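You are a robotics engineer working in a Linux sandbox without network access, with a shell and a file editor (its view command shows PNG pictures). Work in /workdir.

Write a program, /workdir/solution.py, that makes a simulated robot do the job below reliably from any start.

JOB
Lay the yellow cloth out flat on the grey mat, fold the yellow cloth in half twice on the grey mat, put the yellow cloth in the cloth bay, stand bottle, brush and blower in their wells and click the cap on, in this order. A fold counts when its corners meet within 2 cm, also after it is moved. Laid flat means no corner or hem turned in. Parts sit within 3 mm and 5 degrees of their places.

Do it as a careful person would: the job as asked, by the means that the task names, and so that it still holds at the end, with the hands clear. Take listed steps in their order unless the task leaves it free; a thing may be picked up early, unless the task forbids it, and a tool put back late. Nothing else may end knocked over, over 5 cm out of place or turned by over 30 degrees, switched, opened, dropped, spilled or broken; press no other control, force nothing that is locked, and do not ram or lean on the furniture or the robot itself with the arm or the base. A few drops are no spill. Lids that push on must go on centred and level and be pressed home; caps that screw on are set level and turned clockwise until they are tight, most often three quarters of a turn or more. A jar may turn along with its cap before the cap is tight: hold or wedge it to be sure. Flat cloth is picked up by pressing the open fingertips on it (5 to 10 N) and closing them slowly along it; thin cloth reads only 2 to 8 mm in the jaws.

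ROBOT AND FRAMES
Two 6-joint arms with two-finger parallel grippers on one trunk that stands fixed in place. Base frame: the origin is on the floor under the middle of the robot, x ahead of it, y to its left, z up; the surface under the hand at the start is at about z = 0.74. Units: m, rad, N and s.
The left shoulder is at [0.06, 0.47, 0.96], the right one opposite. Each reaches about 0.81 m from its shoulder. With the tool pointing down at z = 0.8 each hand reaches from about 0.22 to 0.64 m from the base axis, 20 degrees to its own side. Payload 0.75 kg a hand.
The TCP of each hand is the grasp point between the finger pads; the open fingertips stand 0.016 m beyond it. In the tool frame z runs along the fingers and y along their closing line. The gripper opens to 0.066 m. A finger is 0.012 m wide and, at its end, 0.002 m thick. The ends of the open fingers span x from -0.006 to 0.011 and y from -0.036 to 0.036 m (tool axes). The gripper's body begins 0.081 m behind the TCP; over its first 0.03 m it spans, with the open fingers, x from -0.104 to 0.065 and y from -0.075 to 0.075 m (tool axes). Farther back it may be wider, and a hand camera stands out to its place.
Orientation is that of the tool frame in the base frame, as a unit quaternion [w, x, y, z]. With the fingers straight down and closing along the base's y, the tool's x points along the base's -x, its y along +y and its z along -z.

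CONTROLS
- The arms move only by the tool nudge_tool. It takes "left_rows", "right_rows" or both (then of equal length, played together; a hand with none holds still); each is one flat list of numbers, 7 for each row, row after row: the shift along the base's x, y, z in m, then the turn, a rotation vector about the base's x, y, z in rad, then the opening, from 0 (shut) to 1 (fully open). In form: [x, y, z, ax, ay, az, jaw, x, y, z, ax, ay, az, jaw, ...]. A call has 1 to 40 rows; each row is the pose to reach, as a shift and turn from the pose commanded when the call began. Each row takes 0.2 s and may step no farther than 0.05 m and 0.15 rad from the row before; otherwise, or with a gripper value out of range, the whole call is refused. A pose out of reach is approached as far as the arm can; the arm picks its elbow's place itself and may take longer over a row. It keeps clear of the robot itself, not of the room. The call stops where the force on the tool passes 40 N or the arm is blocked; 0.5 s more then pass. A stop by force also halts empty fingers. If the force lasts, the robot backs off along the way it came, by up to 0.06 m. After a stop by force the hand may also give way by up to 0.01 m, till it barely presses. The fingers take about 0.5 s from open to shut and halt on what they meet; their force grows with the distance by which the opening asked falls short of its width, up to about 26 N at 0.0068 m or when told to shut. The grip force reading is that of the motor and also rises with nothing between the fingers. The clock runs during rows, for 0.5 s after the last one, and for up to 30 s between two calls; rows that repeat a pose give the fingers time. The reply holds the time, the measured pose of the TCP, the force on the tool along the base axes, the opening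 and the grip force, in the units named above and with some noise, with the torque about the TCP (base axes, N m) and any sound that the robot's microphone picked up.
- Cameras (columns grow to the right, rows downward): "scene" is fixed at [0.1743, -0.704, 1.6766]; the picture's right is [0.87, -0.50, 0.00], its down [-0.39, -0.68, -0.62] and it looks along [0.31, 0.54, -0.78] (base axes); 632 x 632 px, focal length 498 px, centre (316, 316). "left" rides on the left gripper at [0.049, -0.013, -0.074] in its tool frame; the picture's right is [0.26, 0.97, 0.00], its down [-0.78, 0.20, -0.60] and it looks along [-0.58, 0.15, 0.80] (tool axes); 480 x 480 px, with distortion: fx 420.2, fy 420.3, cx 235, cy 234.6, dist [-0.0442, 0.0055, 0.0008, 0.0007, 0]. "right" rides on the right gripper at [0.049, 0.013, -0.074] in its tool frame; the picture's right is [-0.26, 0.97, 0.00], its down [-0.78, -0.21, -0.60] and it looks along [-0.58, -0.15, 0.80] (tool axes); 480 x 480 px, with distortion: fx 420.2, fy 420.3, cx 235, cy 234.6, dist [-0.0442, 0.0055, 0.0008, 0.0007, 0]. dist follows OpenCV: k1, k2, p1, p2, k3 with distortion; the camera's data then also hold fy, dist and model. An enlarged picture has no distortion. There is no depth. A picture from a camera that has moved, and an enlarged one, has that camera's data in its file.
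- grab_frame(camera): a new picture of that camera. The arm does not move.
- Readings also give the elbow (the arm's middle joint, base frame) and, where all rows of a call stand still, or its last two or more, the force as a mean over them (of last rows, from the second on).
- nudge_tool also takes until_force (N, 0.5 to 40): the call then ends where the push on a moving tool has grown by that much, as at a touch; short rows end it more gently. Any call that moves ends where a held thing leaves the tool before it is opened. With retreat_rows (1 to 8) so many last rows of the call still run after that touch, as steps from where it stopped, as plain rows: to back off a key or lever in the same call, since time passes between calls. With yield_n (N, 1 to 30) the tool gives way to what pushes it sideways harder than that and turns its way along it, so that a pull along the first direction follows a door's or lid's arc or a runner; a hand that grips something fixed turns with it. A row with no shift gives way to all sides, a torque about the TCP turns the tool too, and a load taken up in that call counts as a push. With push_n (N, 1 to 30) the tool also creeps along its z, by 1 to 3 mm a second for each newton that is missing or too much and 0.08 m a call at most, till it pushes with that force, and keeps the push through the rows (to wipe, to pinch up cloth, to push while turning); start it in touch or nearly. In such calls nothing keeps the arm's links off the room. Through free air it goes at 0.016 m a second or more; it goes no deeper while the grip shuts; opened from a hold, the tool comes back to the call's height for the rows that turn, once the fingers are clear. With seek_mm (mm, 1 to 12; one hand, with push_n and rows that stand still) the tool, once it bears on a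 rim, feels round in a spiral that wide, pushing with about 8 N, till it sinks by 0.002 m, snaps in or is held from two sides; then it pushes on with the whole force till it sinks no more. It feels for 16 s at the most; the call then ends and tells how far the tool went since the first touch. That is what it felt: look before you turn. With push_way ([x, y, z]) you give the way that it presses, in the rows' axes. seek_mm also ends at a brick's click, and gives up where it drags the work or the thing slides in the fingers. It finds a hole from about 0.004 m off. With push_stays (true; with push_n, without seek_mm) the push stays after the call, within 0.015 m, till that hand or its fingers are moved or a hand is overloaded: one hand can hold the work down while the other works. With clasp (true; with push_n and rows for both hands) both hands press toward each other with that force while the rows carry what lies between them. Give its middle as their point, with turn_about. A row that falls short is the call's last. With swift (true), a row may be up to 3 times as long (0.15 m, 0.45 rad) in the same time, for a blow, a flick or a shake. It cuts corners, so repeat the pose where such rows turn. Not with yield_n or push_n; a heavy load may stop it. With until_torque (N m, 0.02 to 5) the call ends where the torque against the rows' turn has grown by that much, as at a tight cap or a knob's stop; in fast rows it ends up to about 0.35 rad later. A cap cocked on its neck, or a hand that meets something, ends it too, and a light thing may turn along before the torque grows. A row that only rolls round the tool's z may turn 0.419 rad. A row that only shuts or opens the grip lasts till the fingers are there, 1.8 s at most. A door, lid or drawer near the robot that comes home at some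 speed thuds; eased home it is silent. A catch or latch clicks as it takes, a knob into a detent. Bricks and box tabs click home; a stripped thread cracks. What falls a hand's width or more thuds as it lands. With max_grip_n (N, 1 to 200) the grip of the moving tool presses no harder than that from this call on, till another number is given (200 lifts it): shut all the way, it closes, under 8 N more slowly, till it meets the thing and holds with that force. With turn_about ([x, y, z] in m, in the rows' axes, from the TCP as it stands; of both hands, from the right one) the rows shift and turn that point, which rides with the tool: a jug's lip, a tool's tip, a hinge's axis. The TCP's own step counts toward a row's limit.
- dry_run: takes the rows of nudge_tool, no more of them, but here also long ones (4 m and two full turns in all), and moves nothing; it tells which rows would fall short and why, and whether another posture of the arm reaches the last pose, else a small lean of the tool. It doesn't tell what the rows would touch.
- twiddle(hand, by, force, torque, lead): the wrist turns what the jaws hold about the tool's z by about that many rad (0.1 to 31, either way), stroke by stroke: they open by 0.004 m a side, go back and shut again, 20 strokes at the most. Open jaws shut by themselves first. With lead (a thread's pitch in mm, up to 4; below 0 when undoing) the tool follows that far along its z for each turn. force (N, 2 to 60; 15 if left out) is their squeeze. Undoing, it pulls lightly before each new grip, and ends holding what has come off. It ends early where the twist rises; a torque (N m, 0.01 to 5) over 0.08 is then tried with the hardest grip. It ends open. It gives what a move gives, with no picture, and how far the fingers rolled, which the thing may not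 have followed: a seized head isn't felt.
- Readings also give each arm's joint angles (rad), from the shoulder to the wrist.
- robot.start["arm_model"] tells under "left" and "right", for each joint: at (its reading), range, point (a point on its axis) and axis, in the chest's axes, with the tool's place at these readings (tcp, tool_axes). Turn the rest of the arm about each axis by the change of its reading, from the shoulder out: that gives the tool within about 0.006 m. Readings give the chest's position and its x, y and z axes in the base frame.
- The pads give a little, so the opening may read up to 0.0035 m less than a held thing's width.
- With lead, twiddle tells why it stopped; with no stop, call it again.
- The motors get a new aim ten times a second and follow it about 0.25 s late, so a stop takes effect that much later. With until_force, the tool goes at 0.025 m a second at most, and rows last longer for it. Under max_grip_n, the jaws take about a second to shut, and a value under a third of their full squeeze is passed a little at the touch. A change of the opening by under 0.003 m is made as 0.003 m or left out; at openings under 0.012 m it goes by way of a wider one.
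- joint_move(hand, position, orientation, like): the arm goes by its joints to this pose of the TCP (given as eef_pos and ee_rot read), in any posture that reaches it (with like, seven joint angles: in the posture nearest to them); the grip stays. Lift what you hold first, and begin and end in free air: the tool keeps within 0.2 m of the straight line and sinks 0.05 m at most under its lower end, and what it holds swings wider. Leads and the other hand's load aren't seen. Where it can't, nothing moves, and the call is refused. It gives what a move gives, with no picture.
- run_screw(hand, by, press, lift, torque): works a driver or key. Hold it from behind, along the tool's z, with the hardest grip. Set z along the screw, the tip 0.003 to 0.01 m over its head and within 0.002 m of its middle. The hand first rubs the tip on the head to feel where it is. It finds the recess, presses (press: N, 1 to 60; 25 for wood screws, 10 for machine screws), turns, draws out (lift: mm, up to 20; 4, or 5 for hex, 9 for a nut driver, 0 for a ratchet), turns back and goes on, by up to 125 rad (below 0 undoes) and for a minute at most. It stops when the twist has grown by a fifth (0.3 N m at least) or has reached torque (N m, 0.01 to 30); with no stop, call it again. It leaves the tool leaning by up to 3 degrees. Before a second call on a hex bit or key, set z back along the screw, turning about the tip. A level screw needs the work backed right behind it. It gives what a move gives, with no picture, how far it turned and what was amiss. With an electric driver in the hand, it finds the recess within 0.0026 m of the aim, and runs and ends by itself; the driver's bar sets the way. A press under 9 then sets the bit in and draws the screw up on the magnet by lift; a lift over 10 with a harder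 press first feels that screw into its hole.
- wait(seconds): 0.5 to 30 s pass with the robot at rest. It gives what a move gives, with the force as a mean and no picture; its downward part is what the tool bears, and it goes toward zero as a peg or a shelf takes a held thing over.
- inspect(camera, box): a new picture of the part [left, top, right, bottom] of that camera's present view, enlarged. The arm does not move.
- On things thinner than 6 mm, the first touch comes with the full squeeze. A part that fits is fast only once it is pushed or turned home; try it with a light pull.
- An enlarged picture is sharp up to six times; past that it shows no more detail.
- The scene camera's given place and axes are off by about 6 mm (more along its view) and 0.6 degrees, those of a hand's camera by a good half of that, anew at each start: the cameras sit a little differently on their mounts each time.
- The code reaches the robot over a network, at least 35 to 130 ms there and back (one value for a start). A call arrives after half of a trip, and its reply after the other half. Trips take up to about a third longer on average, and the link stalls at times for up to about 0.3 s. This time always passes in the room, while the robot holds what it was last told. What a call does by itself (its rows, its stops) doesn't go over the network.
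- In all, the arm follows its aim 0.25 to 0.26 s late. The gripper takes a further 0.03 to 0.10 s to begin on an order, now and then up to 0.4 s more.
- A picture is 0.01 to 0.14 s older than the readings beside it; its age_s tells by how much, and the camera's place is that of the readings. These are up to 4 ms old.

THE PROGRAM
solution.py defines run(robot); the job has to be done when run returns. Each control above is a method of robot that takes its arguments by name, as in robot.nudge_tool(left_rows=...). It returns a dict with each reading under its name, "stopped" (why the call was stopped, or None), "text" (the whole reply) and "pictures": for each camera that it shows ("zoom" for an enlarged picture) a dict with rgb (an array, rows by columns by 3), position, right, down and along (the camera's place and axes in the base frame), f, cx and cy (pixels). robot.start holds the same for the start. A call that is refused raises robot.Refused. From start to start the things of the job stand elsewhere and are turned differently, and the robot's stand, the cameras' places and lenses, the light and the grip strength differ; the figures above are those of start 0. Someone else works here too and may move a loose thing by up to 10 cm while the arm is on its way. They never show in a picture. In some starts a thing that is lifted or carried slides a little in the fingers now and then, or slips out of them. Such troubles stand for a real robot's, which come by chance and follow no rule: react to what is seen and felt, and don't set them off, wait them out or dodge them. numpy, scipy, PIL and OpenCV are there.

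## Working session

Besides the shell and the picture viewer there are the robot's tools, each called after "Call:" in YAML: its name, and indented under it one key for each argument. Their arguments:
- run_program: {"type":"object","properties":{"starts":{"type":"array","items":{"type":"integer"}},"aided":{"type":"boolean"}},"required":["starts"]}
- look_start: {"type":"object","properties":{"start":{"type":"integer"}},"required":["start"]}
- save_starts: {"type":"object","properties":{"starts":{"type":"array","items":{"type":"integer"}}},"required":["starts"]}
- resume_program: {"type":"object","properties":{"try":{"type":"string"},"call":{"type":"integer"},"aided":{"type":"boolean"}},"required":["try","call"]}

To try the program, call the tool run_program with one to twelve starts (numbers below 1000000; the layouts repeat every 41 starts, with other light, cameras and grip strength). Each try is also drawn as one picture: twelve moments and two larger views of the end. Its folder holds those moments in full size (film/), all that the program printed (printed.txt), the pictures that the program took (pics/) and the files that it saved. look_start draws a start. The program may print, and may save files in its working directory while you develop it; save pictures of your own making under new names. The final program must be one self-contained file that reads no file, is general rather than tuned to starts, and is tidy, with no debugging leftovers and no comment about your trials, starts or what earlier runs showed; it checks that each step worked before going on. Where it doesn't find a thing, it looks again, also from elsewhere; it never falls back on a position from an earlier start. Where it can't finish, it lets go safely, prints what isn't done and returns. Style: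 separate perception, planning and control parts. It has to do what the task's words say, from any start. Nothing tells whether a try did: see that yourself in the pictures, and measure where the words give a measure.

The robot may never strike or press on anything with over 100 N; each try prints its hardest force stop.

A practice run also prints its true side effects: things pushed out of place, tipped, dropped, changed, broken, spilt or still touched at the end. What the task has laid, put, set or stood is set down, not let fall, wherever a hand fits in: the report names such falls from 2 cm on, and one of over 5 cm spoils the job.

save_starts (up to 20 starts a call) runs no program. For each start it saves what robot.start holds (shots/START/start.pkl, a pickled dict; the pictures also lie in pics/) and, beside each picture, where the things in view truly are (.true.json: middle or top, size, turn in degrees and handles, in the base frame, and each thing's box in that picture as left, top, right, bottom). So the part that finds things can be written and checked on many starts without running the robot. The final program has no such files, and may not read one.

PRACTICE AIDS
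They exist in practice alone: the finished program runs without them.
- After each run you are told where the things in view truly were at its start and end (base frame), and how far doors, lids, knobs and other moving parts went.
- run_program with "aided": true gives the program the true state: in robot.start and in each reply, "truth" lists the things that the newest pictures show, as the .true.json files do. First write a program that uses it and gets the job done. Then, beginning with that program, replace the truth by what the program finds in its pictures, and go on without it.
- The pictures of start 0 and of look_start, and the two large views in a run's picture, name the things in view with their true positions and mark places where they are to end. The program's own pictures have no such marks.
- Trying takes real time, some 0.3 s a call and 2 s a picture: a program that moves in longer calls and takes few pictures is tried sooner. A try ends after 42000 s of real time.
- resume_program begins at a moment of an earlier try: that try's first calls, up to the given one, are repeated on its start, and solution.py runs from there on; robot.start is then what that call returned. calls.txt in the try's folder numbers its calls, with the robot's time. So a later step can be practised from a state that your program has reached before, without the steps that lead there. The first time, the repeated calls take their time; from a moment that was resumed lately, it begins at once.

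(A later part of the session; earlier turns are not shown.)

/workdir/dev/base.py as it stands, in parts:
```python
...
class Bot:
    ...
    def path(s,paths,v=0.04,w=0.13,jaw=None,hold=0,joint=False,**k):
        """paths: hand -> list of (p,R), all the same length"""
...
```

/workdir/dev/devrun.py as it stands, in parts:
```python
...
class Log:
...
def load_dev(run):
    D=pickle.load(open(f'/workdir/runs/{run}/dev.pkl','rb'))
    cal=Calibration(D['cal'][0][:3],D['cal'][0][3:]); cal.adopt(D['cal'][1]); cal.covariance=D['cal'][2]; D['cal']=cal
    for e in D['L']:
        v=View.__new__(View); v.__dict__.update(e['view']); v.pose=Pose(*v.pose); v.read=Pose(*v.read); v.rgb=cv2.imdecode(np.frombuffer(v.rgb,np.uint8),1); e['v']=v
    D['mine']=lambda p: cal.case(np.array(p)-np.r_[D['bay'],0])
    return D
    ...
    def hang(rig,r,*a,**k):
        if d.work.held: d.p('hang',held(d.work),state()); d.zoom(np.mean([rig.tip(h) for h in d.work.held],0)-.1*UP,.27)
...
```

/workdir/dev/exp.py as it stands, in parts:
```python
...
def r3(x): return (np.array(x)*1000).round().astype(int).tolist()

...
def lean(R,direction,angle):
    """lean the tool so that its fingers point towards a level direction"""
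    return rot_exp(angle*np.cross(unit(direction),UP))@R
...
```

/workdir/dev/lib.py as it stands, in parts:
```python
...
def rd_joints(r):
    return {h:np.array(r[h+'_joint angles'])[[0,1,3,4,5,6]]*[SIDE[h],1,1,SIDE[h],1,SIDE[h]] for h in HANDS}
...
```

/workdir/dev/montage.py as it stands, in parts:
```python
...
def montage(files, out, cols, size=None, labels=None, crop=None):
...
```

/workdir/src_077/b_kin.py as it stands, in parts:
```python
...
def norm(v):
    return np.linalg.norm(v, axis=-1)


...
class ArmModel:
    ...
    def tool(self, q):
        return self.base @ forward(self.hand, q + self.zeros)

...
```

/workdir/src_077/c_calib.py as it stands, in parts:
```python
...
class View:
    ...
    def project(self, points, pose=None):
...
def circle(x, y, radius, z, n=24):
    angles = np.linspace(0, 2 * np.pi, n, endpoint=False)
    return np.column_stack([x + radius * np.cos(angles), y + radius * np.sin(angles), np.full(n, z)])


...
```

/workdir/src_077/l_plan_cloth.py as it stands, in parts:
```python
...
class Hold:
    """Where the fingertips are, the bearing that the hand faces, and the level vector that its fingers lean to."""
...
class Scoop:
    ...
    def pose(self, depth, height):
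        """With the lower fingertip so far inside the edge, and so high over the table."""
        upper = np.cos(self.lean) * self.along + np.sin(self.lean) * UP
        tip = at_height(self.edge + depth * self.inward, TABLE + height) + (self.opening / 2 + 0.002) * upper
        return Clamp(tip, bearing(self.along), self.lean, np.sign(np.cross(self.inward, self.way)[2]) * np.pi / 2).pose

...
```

```bash
cd /workdir/dev; python story.py 078_219 078_229 078_214 078_215 078_231 078_222 078_208 078_212 078_242 | cut -c1-190
```

```text
== 078_219
 42: A0.21 pinch l0@24/2.6
 66: A0.36 pinch r0@22/3.3
 93: A0.46 pinch r0@22/3.3 l3@23/3.1 str 276 => lay (opposite)
 140: A0.90 sk-1.8 z[1,28,32,1] sup0.70 q-3.0 [6,17,9,6] {16:17,24:32} T[4,54,42,4] pinch l2@27/2.9 r1@19/3.1 => lay (opposite)
 182: A0.93 sk-3.0 z[1,12,7,16] sup0.67 q0.5 [35,3,1,11] {0:35,48:11} T[33,9,4,3] => draw [43, 2]
 204: A0.99 sk-0.7 z[8,11,7,8] sup0.91 q-0.5 [7,0,0,4] {} T[4,5,5,2] E[] [l111 r86 s77,l63 r86 s111,r89 s85,l88] pinch l3@143/2.2 r1@136/2.2
 242: A0.51 F1 far/near [-3,5,13] [-4,4,7] sheet [316,155,326,151] 12 excess 17 136 pinch l2@23/2.6 r2@113/2.2
 311: A0.26 F2 max 20 near-far [-4,10,5] sheet [159,167,156,147] 13 excess 18 178
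 349: A0.25 BAY max 10 [82,56,760] outline [-77,-98] [87,68] excess 6 206 !!FAILED parts None None
== 078_229
 44: A0.19 pinch l0@34/5.3
 73: A0.43 pinch r0@20/2.9
 95: A0.52 pinch r0@21/2.0 l3@21/2.4 str 261 => lay (opposite)
 134: A0.98 sk-2.4 z[1,3,13,1] sup0.82 q-2.0 [8,6,2,5] {} T[7,8,7,3] pinch l2@25/2.5 r1@22/2.7 => lay (opposite)
 172: A0.97 sk-0.4 z[6,5,3,5] sup0.78 q-0.5 [7,3,3,12] {48:12} T[4,6,6,9] => draw [39, 2]
 193: A1.00 sk-0.0 z[2,5,4,5] sup0.90 q0.5 [3,1,3,4] {} T[1,6,5,3] E[] [l115 r88 s74,l79 s95,r104 s98,l91] pinch l3@132/1.7 r1@142/2.7
 235: A0.50 F1 far/near [8,-1,6] [6,25,3] sheet [320,161,321,143] 11 excess 15 134 pinch l2@20/2.4 r2@101/2.5 !!FAILED f2 the strip's far end is out of reach ['advance_clot
 285: A0.50 F1 far/near [8,-1,6] [3,19,3] sheet [322,161,309,145] 10 excess 14 169 pinch l2@16/2.9 r2@96/2.4 !!FAILED f2 the strip's far end is out of reach ['advance_clot
 335: A0.49 F1 far/near [5,1,6] [0,16,10] sheet [325,163,298,143] 11 excess 15 205 pinch l2@17/2.1 r2@99/2.4 !!FAILED f2 the strip's far end is out of reach ['advance_clot
 387: A0.49 F1 far/near [6,1,5] [-2,17,10] sheet [323,162,302,144] 9 excess 12 241 pinch l2@15/2.0 r2@104/2.5 !!FAILED f2 a pose is out of reach ['advance_cloth', 'fold_sec
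 431: A0.48 pinch l2@100/3.2 r1@119/7.0 str 283 => lay (opposite)
 477: A0.49 pinch l2@7/3.1 r0@3/3.4 str 275 => lay (opposite)
 522: A0.47 pinch l2@5/3.1 r0@6/2.9 str 276 => lay (opposite)
 567: A0.55 pinch l3@21/2.7 r1@16/3.6 str 288 => lay (opposite)
 624: A0.50 pinch l3@23/2.9 r1@12/4.8 str 290 => lay (opposite)
 668: A0.33 pinch l2@12/4.2 r1@14/3.6 str 300
== 078_214
 77: A0.23 pinch l0@26/2.0
 108: A0.36 pinch r0@26/2.0
 133: A0.43 pinch r0@27/2.0 l3@21/2.9 str 281 => lay (opposite)
 182: A0.85 sk-3.5 z[1,3,19,1] sup0.61 q-2.7 [17,47,42,5] {0:17,16:47,32:42,21:49} T[15,85,73,2] => sweep right [345, -171] 0.0
 204: A0.85 sk-2.8 z[1,2,19,1] sup0.61 q-2.7 [13,47,38,5] {0:13,16:47,32:38,21:49} T[9,85,73,2] pinch l2@27/2.9 r1@25/3.5 => lay (opposite)
 246: A0.93 sk1.2 z[1,1,3,15] sup0.70 q-1.2 [13,8,2,32] {0:13,48:32} T[5,4,5,20] => draw [42, 0]
 270: A0.99 sk0.5 z[1,1,5,2] sup0.92 q0.5 [7,4,2,6] {} T[1,3,3,7] E[] [l89 r76 s82,l110 s112,r83 s76,l95 s87] pinch l3@142/2.2 r1@135/7.5
 313: A0.51 F1 far/near [-9,22,-4] [-6,13,5] sheet [326,164,312,147] 9 excess 14 171 pinch l2@16/2.2 r2@111/2.9
 386: A0.27 F2 max 36 near-far [-7,19,2] sheet [168,181,147,155] 17 excess 28 215
 424: A0.26 BAY max 29 [53,59,755] outline [-98,-105] [79,67] excess 17 243 !!FAILED parts None None
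== 078_215
 75: A0.21 pinch l0@33/2.4
 107: A0.40 pinch r0@23/2.4
 131: A0.46 pinch r0@20/1.5 l3@24/3.3 str 264 => lay (opposite)
 175: A0.98 sk-1.9 z[2,16,1,1] sup0.88 q-2.5 [13,1,6,5] {0:13} T[11,18,3,4] => sweep right [380, -180] 0.0
 198: A0.98 sk-2.2 z[1,16,1,1] sup0.89 q-2.0 [14,1,7,4] {0:14} T[15,17,3,3] pinch l2@24/3.1 r1@28/3.3 => lay (opposite)
 235: A0.94 sk-2.8 z[1,7,1,14] sup0.71 q-1.8 [21,3,4,20] {0:21,48:20} T[28,10,1,14] => draw [80, 12]
 257: A0.99 sk-0.3 z[1,4,1,11] sup0.90 q-0.8 [7,3,3,8] {} T[7,8,1,3] E[16] [l67 r94,l108 s131,r100 s109,l88] => draw [-62, -3]
 282: A1.00 sk-0.7 z[1,4,1,5] sup0.95 q-1.0 [5,5,3,2] {} T[2,9,1,1] E[] [l108 r101,l106 s129,r100 s108,l100 r91 s-] => unskew -3.1
 303: A1.00 sk0.7 z[1,4,1,5] sup0.94 q0.8 [6,2,3,3] {} T[5,7,2,1] E[] [l110 r102,l104 s128,r103 s111,l98 r86 s-] pinch l3@143/2.6 r0@140/2.2
 350: A0.51 F1 far/near [1,0,2] [-1,10,0] sheet [317,163,319,150] 6 excess 10 219 pinch l2@24/2.4 r2@114/2.0
 422: A0.28 F2 max 20 near-far [0,15,4] sheet [162,181,160,157] 17 excess 28 263
 461: A0.25 BAY max 15 [76,61,759] outline [-79,-98] [81,73] excess 18 291 !!FAILED parts None None
== 078_231
 69: A0.20 pinch l0@23/1.6
 99: A0.28 pinch r0@23/1.6
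 118: A0.42 pinch r0@23/1.6 l3@21/2.8 str 265 => lay (opposite)
 165: A0.86 sk1.4 z[1,31,3,1] sup0.66 q-2.8 [8,40,35,6] {16:40,32:35,11:18,21:40} T[5,102,68,4] pinch l2@23/2.4 r1@25/4.0 => lay (opposite)
 211: A0.98 sk-0.6 z[1,3,12,9] sup0.90 q-0.5 [5,5,3,4] {} T[2,5,8,7] E[] [s78,l93 s98,s82,r81] => draw [35, 9]
 237: A1.00 sk-0.5 z[1,5,14,8] sup0.94 q-0.3 [4,2,2,1] {} T[3,5,7,6] E[] [s81,l90 s108,s77,r82] pinch l3@123/2.2 r1@142/2.2
 278: A0.51 F1 far/near [-5,4,3] [-8,-12,6] sheet [318,166,318,147] 8 excess 13 160 pinch l2@26/2.4 r3@107/2.6
 348: A0.27 F2 max 26 near-far [-1,10,1] sheet [158,177,163,153] 14 excess 24 204
 386: A0.26 BAY max 30 [88,54,755] outline [-75,-100] [98,73] excess 18 232 !!FAILED parts None None
== 078_222
 75: A0.21 !!STOP stopped in row 3 (left hand): the held thing left the t pinch l0@30/1.9
 107: A0.35 pinch r0@27/1.9
 127: A0.45 pinch r0@26/1.9 l3@12/4.9 str 231 => lay (opposite)
 172: A0.72 sk-8.2 z[9,37,19,1] sup0.43 q-3.2 [35,38,65,4] {0:35,16:38,32:65,10:67} T[33,95,106,2] pinch l2@24/2.7 r1@31/3.8 => lay (opposite)
 217: A0.83 sk-9.0 z[1,4,7,16] sup0.51 q-4.7 [28,9,33,73] {0:28,32:33,48:73} T[28,8,63,66] => draw [25, 150] => lay (opposite)
 239: A0.96 sk-7.1 z[1,7,2,8] sup0.76 q0.8 [12,4,33,12] {0:12,32:33,48:12,58:10} T[9,9,61,6] !!FAILED spread the corner is no longer there ['tidy', 'spread
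 248: A0.96 sk-7.1 z[1,7,2,8] sup0.75 q1.0 [12,3,34,11] {0:12,32:34,48:11,60:10} T[10,9,61,6] => draw [-34, -163]
 274: A0.92 sk-6.3 z[1,7,2,-6] sup0.65 q0.0 [7,5,35,44] {32:35,48:44} T[5,7,62,9] E[] [s93,l92 s103,,] => draw [21, 127] => lay (opposite)
 295: A0.91 sk-0.9 z[1,7,18,8] sup0.65 q0.5 [6,53,19,10] {16:53,32:19,48:10} T[4,59,50,8] pinch l2@28/2.7 r1@19/3.0 => lay (opposite)
 329: A0.87 sk4.1 z[3,23,23,4] sup0.63 q-0.5 [5,36,43,34] {16:36,32:43,48:34,28:37} T[3,67,93,51] => sweep right [366, 25] 0.1
 348: A0.87 sk3.9 z[3,23,23,3] sup0.65 q-1.2 [4,40,43,31] {16:40,32:43,48:31,28:36} T[1,70,92,52] pinch l3@12/0.0 r0@25/2.3 !!STOP stopped in row 3 (left hand): the held thing left the t pin
 408: A0.71 sk3.6 z[6,5,3,1] sup0.53 q-1.2 [59,8,4,82] {0:59,48:82,54:90} T[54,10,4,101] !!STOP stopped in row 1 (left hand): the held thing left the t pinch l2@12/1.5 r1@24/2.3 => lay (oppo
 445: A0.94 sk-5.0 z[8,1,18,4] sup0.71 q0.8 [31,6,16,12] {0:31,32:16,48:12} T[16,4,39,13] => sweep left [571, 80] 0.4
 467: A0.96 sk-0.6 z[7,1,12,5] sup0.79 q1.0 [24,6,2,8] {0:24} T[8,6,10,7] pinch l3@7/1.9 r0@18/3.4 => lay (opposite)
 510: A0.99 sk-0.5 z[1,3,11,5] sup0.92 q0.0 [6,8,5,4] {} T[6,7,9,3] E[] [s87,l111 s40,s87,r109 s98] => draw [21, -12]
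 540: A1.01 sk-0.6 z[1,4,12,4] sup0.90 q-0.5 [4,1,1,4] {} T[3,3,5,3] E[] [r94 s88,l127 s72,r61 s89,r104 s98] pinch l3@140/2.7 r1@134/2.3
 581: A0.51 F1 far/near [0,6,2] [2,14,11] sheet [317,155,321,153] 10 excess 14 335 pinch l2@23/3.0 r2@100/2.7
 663: A0.26 F2 max 23 near-far [5,-3,16] sheet [154,158,162,153] 10 excess 14 388
 702: A0.26 BAY max 24 [76,53,760] outline [-83,-99] [93,63] excess 8 417
== 078_208
 74: A0.24 pinch l0@27/5.0
 105: A0.29 pinch r0@35/2.0
 123: A0.33 pinch r0@34/1.8 l3@17/8.8 str 275 => lay (opposite)
 163: A0.90 sk-5.1 z[1,32,38,1] sup0.68 q-1.8 [8,23,16,5] {16:23,32:16,12:16,24:33} T[5,54,77,4] !!FAILED spread the corner is no longer there ['tidy', 'spread
 172: A0.88 sk-5.1 z[1,32,38,1] sup0.64 q-2.5 [7,25,33,6] {16:25,32:33,12:19,27:33} T[5,54,77,4] pinch l2@26/2.7 r1@24/3.2 => lay (opposite)
 216: A0.96 sk-0.7 z[3,6,2,17] sup0.73 q-2.5 [8,3,3,19] {48:19} T[3,9,1,12] => draw [41, 0]
 238: A0.99 sk-0.7 z[2,7,1,11] sup0.88 q-1.0 [4,1,5,7] {} T[4,7,3,2] E[32] [l116 r82,l88 s97,r130 s133,l98 s63] => draw [-23, -6]
 260: A1.00 sk-1.0 z[2,7,1,3] sup0.95 q-1.5 [2,1,4,3] {} T[3,6,2,1] E[32] [l120 r87,l84 s99,r132 s133,l100 s95] pinch l2@24/2.9 r1@18/3.2 => lay (opposite)
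 297: A1.01 sk1.5 z[3,10,2,7] sup0.86 q1.0 [3,2,3,4] {} T[4,6,6,1] pinch l3@19/2.2 r0@25/2.3 => lay (opposite)
 338: A0.97 sk0.9 z[12,8,2,4] sup0.77 q-0.2 [8,3,2,10] {48:10} T[2,10,4,8] => draw [33, 2]
 360: A1.00 sk0.9 z[6,7,4,3] sup0.92 q0.0 [1,1,0,5] {} T[3,4,3,2] pinch l2@98/2.3 r1@141/2.3
 399: A0.51 F1 far/near [-8,1,7] [-10,-13,3] sheet [314,157,321,155] 7 excess 10 240 pinch l3@14/3.1 r3@112/2.2
 477: A0.26 F2 max 20 near-far [-5,-1,5] sheet [156,159,153,156] 12 excess 17 284
 516: A0.25 BAY max 16 [52,74,759] outline [-96,-90] [77,79] excess 7 313 !!FAILED parts None None
== 078_212
 70: A0.29 pinch l0@27/6.1
 101: A0.49 pinch r0@20/2.0
 125: A0.56 pinch r0@19/2.0 l3@9/0.0 !!STOP stopped in row 3 (left hand): the held thing left the t pinch r0@18/2.0 l3@13/4.3 str 227 => lay (opposite)
 186: A0.70 sk-4.7 z[1,21,1,6] sup0.44 q1.0 [12,3,76,75] {0:12,32:76,48:75,25:67,44:77} T[11,16,155,149] pinch l3@53/2.4 r0@8/2.0 str 251 => lay (opposite)
 226: A0.75 sk-4.1 z[1,1,20,23] sup0.51 q-2.8 [7,36,63,16] {16:36,32:63,48:16,22:65,40:37} T[5,62,104,14] pinch l2@16/6.3 r1@20/3.2 => lay (opposite)
 259: A0.97 sk0.7 z[6,8,2,6] sup0.78 q1.5 [9,2,3,10] {0:9,48:10,36:19} T[6,7,10,9] pinch l3@23/2.6 r0@21/2.9 => lay (opposite)
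 296: A0.96 sk0.5 z[19,9,3,4] sup0.70 q0.5 [16,1,1,15] {0:16,48:15,60:14} T[13,5,5,16] => draw [80, 2]
 321: A0.99 sk0.5 z[12,8,1,6] sup0.93 q0.5 [7,2,3,5] {} T[4,3,2,5] E[32] [r104,l75 s85,r140,l94 s113] => draw [-59, 0]
 343: A1.02 sk0.1 z[9,8,2,5] sup0.83 q-1.0 [2,2,1,4] {} T[2,4,2,3] E[32] [l100 r102,l80 s85,r136,l100 s102] pinch l3@19/2.7 r0@22/3.2 => lay (opposite)
 378: A1.02 sk-0.5 z[1,1,14,7] sup0.81 q-0.5 [5,6,4,2] {} T[3,6,4,2] !!FAILED spread the corner is no longer there ['tidy', 'spread
 387: A1.02 sk-0.5 z[1,1,14,7] sup0.82 q-0.5 [6,6,4,3] {} T[3,6,4,2] pinch l2@23/2.7 r1@19/2.4 => lay (opposite)
 426: A0.87 sk-2.7 z[1,1,14,3] sup0.65 q0.5 [41,4,1,21] {0:41,48:21,60:50} T[35,1,10,21] => draw [108, 1]
 449: A1.01 sk-1.5 z[1,1,11,5] sup0.82 q0.8 [9,3,1,1] {} T[9,2,10,7] => unskew 2.2
 471: A1.00 sk-2.7 z[1,1,11,5] sup0.85 q-0.8 [11,4,1,1] {0:11} T[11,3,10,8] => sweep right [373, -165] 0.0
 494: A1.01 sk-2.1 z[1,1,11,5] sup0.86 q0.0 [8,3,1,1] {} T[7,1,10,8] pinch l3@140/2.4 r1@137/2.2
 529: A0.51 F1 far/near [1,4,1] [2,3,13] sheet [319,165,322,148] 6 excess 12 306 pinch l2@23/2.4 r2@121/2.0
 600: A0.27 F2 max 24 near-far [2,-5,14] sheet [158,169,167,153] 7 excess 16 349
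 638: A0.26 BAY max 15 [77,56,759] outline [-87,-99] [83,71] excess 8 377
== 078_242
 70: A0.18 pinch l0@24/6.9
 99: A0.27 pinch r0@26/1.7
 124: A0.32 pinch r0@28/1.6 l3@20/4.0 str 216 => lay (opposite)
 172: A0.62 pinch l2@36/3.8
 206: A0.70 pinch r2@27/0.0 pinch r2@17/1.6
 244: A0.40 pinch r2@17/1.6 l0@38/4.2 str 340 => lay (opposite)
 285: A0.35 pinch l1@21/2.6 r2@25/3.6 str 261 => lay (opposite)
 324: A0.77 sk-2.8 z[13,28,30,19] sup0.43 q-5.5 [45,55,3,10] {0:45,16:55,48:10,6:51} T[48,108,30,4] pinch l0@35/2.5 r3@23/2.9 str 261 => lay (opposite)
 380: A0.92 sk0.5 z[4,1,6,11] sup0.65 q-0.7 [13,5,4,15] {0:13,48:15,11:10,57:25} T[10,10,4,15] => draw [44, -9]
 402: A0.99 sk-0.9 z[4,1,12,7] sup0.93 q0.0 [4,5,3,2] {} T[2,1,5,1] E[] [r86 s76,l103 s106,s69,r83] pinch l1@142/2.0 r3@142/2.3
 440: A0.51 F1 far/near [2,5,2] [2,15,7] sheet [317,166,314,149] 6 excess 13 238 pinch l0@16/2.3 r0@108/3.4
 509: A0.27 F2 max 16 near-far [-2,1,5] sheet [159,178,164,146] 8 excess 25 281
 547: A0.26 BAY max 11 [73,57,758] outline [-85,-99] [78,63] excess 6 310 !!FAILED parts None None
```

```bash
cd /workdir/dev; for s in 215 222 242 229; do grep -A12 "FLAT after" ../runs/078_start$s/log.txt | grep -E "pinched|hang|carried|released" | cut -c1-260; echo; done; python - <<'EOF'
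import sys; sys.path.insert(0,'/workdir/dev')
from devrun import *
D=load_dev('078_start215')
print([(round(e['clock']),e['v'].camera[0]) for e in D['L'] if 300<e['clock']<470])
EOF
```

```text
[206 326] pinched {'l': (3, 143, [412, 82, 742], 0.0026), 'r': (0, 140, [393, -203, 742], 0.0022)} ([[531, -226, 744], [252, -210, 741], [269, 104, 745], [554, 90, 741]], 0.9)
[208 332] carried {'l': (2, 145, [293, 52, 920], 0.0024), 'r': (0, 131, [586, 51, 923], 0.0022)} ([[603, 64, 794], [597, 66, 788], [287, 52, 775], [286, 62, 775]], 0.11)
[209 334] hang {'l': (3, 145, [293, 51, 920], 0.0024), 'r': (0, 131, [585, 52, 922], 0.0022)} ([[602, 64, 793], [597, 66, 787], [286, 50, 775], [286, 60, 776]], 0.11)
[211 338] carried {'l': (2, 127, [295, -126, 751], 0.0024), 'r': (0, 140, [590, -125, 755], 0.0022)} ([[595, 15, 751], [594, 16, 749], [279, 0, 741], [277, 9, 741]], 0.48)
[213 341] released ([[596, 15, 751], [595, 15, 749], [280, 0, 741], [279, 10, 741]], 0.5)

[324 560] pinched {'l': (3, 140, [470, -6, 745], 0.0027), 'r': (1, 134, [457, -292, 742], 0.0023)} ([[598, -315, 744], [324, -305, 741], [327, 11, 744], [610, -2, 751]], 0.9)
[326 567] carried {'l': (2, 142, [302, 51, 920], 0.0027), 'r': (1, 136, [595, 51, 923], 0.0019)} ([[608, 62, 785], [612, 51, 788], [297, 39, 779], [298, 68, 777]], 0.12)
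[327 568] hang {'l': (2, 142, [302, 51, 921], 0.0027), 'r': (1, 136, [595, 52, 923], 0.0019)} ([[608, 62, 785], [612, 51, 788], [297, 41, 779], [298, 70, 778]], 0.12)
[329 572] carried {'l': (2, 128, [299, -128, 754], 0.0027), 'r': (1, 137, [595, -122, 748], 0.0023)} ([[602, 20, 746], [602, 15, 744], [285, -1, 741], [287, 14, 754]], 0.48)
[331 575] released ([[604, 20, 746], [604, 14, 744], [289, 0, 741], [291, 14, 752]], 0.49)

[225 417] pinched {'l': (1, 142, [426, -4, 744], 0.002), 'r': (3, 142, [420, -288, 742], 0.0023)} ([[282, 15, 745], [567, 9, 747], [563, -306, 741], [279, -301, 744]], 0.89)
[227 424] carried {'l': (1, 146, [297, 51, 920], 0.002), 'r': (2, 135, [585, 48, 920], 0.0023)} ([[288, 47, 772], [293, 73, 776], [606, 56, 787], [603, 40, 782]], 0.11)
[228 425] hang {'l': (1, 145, [297, 51, 920], 0.002), 'r': (2, 135, [586, 49, 920], 0.0023)} ([[288, 47, 772], [293, 72, 776], [606, 54, 787], [603, 38, 783]], 0.11)
[230 429] carried {'l': (0, 128, [296, -128, 753], 0.0018), 'r': (3, 139, [587, -124, 756], 0.0023)} ([[278, -3, 741], [280, 12, 748], [596, 19, 745], [594, 14, 743]], 0.49)
[232 432] released ([[280, 0, 741], [282, 15, 748], [596, 19, 744], [594, 14, 742]], 0.5)

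[123 214] pinched {'l': (3, 132, [489, 83, 743], 0.0017), 'r': (1, 142, [476, -206, 742], 0.0027)} ([[619, -222, 745], [334, -210, 741], [357, 101, 745], [621, 96, 744]], 0.87)
[125 220] carried {'l': (2, 144, [301, 50, 921], 0.0015), 'r': (0, 134, [595, 50, 920], 0.0025)} ([[616, 65, 789], [609, 61, 780], [295, 45, 777], [302, 63, 777]], 0.12)
[126 222] hang {'l': (3, 144, [301, 51, 921], 0.0015), 'r': (0, 134, [595, 51, 921], 0.0025)} ([[617, 65, 790], [610, 61, 780], [295, 46, 777], [302, 66, 778]], 0.12)
[128 226] carried {'l': (2, 120, [303, -126, 754], 0.0015), 'r': (0, 135, [603, -123, 757], 0.0025)} ([[615, 11, 750], [607, 15, 743], [292, -7, 742], [298, 17, 746]], 0.48)
[130 229] released ([[633, -39, 750], [626, -36, 742], [312, 1, 741], [323, 24, 745]], 0.47)

[(301, 'l'), (301, 'r'), (303, 'r'), (303, 'l'), (303, 's'), (303, 'l'), (303, 'r'), (303, 'l'), (303, 's'), (303, 'r'), (303, 's'), (303, 'l'), (303, 'r'), (303, 's'), (312, 'l'), (312, 'r'), (334, 's'), (347, 'l'), (347, 'r'), (350, 'l'), (357, 'r'), (372, 'l'), (376, 'l'), (381, 'r'), (396, 'l'), (398, 'l'), (408, 'l'), (414, 'r'), (422, 'l'), (422, 'r'), (422, 's'), (422, 'l'), (422, 'r'), (427, 'r'), (442, 'r'), (444, 'r'), (454, 's'), (457, 'r'), (459, 'r'), (461, 'r'), (464, 'r'), (464, 's'), (467, 'r'), (469, 'r')]
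```

```bash
cd /workdir/dev; python - <<'EOF'
import sys; sys.path.insert(0,'/workdir/dev')
from devrun import *
T=[];N=[]
for s in (215,242,222,214,229,219):
    D=load_dev(f'078_start{s}'); ev=[e for e in D['events'] if e['kind']=='fold'][0]
    L=[e for e in D['L'] if e['stage']=='f1']; hang=[e for e in L if e['v'].camera=='scene'][0]
    after=[e for e in D['L'] if e['n']>hang['n'] and e['n']<=ev['n'] and e['v'].camera=='left'][0]
    r=[e for e in D['L'] if e['stage']=='f2' and e['v'].camera=='right'][0]
    T.append(hang['v'].rgb); N.append(f'{s} hang')
    for e in (after,r):
        v=e['v']; c=ev['C'][ev['near']].mean(0)-[0,.04,0]; px=v.project(c); h=int(.09*v.focal[0]/norm(c-v.pose.p)); im=v.rgb.copy()
        for k in ev['near']: cv2.circle(im,tuple(np.round(v.project(ev['C'][k])).astype(int).tolist()),2,(255,0,0),1)
        x,y=np.clip(px,h,480-h).astype(int); im=im[max(0,y-h):y+h,max(0,x-h):x+h]; T.append(cv2.resize(im,(400,400),interpolation=cv2.INTER_CUBIC)); N.append(f'{s} {v.camera}')
montage(T,'/tmp/a.png',6,330,N)
EOF
```

```text
(no output)
```

View /tmp/a.png

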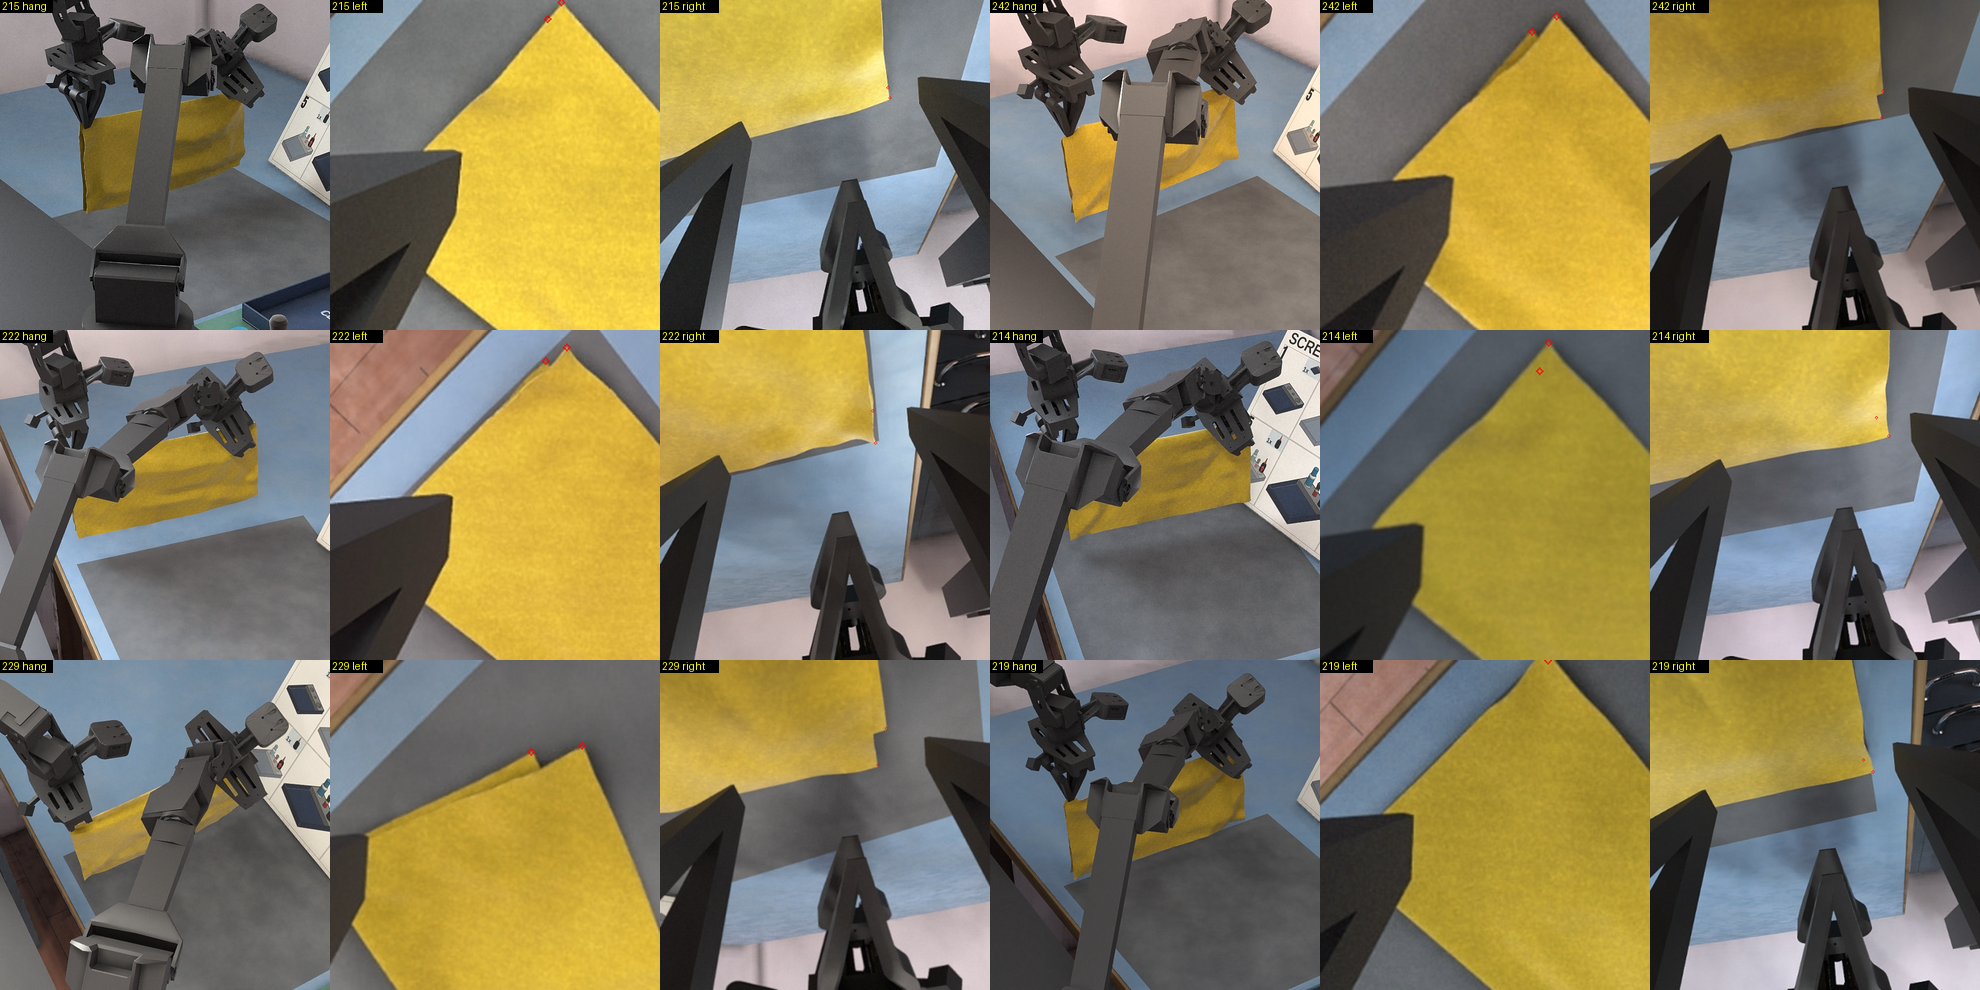

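```bash
cd /workdir/dev; python - <<'EOF'
import sys; sys.path.insert(0,'/workdir/dev')
from devrun import *
T=[];N=[]
for s in (215,242,222,214,229,219):
    D=load_dev(f'078_start{s}'); ev=[e for e in D['events'] if e['kind']=='fold'][0]
    L=[e for e in D['L'] if e['stage']=='f1']; hang=[e for e in L if e['v'].camera=='scene'][0]
    after=[e for e in D['L'] if e['n']>hang['n'] and e['n']<=ev['n'] and e['v'].camera!='scene'][:2]
    for e in after:
        v=e['v']; im=v.rgb.astype(np.float32); m=im[...,0]>1.5*im[...,2]; y=im[m].mean(0); im[m]=np.clip((im[m]-y)*3+y*.8,0,255); im=im.astype(np.uint8)
        for k in range(4): cv2.circle(im,tuple(np.round(v.project(ev['C'][k])).astype(int).tolist()),2,(255,0,0),1)
        T.append(im); N.append(f'{s} {v.camera}')
    # lean of the hands at the end of the lay
    C=pickle.load(open(f'/workdir/runs/078_start{s}/calls.pkl','rb')); c=[c for c in C if c.get('n',0)>hang['n']][:3]
    for x in c[:2]:
        J=rd_joints(x['r']); print(s,x['n'],[(h[0],r3(H.tip),np.round(H.lean[:2],2).tolist(),round(H.facing,2)) for h in HANDS for H in [Hold.of(h,D['cal'].arm[h].tool(J[h]))]])
montage(T,'/tmp/a.png',4,480,N)
EOF
```

```text
215 211 [('l', [294, -126, 750], [0.39, -0.24], np.float64(0.0)), ('r', [590, -125, 755], [0.07, 0.49], np.float64(0.0))]
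215 212 [('l', [293, -128, 747], [0.39, -0.24], np.float64(-0.0)), ('r', [589, -130, 750], [0.07, 0.49], np.float64(-0.0))]
242 230 [('l', [296, -128, 753], [0.4, -0.25], np.float64(0.0)), ('r', [587, -124, 756], [0.07, 0.49], np.float64(-0.0))]
242 231 [('l', [293, -131, 750], [0.4, -0.25], np.float64(0.0)), ('r', [584, -129, 749], [0.07, 0.49], np.float64(-0.0))]
222 329 [('l', [299, -127, 754], [0.4, -0.25], np.float64(0.0)), ('r', [595, -122, 750], [0.14, 0.53], np.float64(-0.0))]
222 330 [('l', [297, -131, 749], [0.4, -0.24], np.float64(0.0)), ('r', [596, -128, 746], [0.13, 0.53], np.float64(0.0))]
214 165 [('l', [279, -124, 748], [-0.0, -0.35], np.float64(0.0)), ('r', [567, -124, 744], [0.06, 0.49], np.float64(0.01))]
214 166 [('l', [277, -127, 747], [-0.0, -0.34], np.float64(0.0)), ('r', [567, -128, 747], [0.07, 0.5], np.float64(0.0))]
229 128 [('l', [303, -126, 754], [0.01, -0.43], np.float64(0.0)), ('r', [602, -123, 757], [0.15, 0.54], np.float64(0.0))]
229 129 [('l', [298, -130, 750], [-0.0, -0.43], np.float64(-0.0)), ('r', [602, -129, 752], [0.15, 0.54], np.float64(-0.0))]
219 127 [('l', [299, -127, 753], [0.4, -0.25], np.float64(-0.01)), ('r', [592, -125, 746], [0.14, 0.53], np.float64(-0.0))]
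219 128 [('l', [297, -130, 751], [0.39, -0.25], np.float64(-0.01)), ('r', [592, -128, 746], [0.14, 0.53], np.float64(-0.0))]
```

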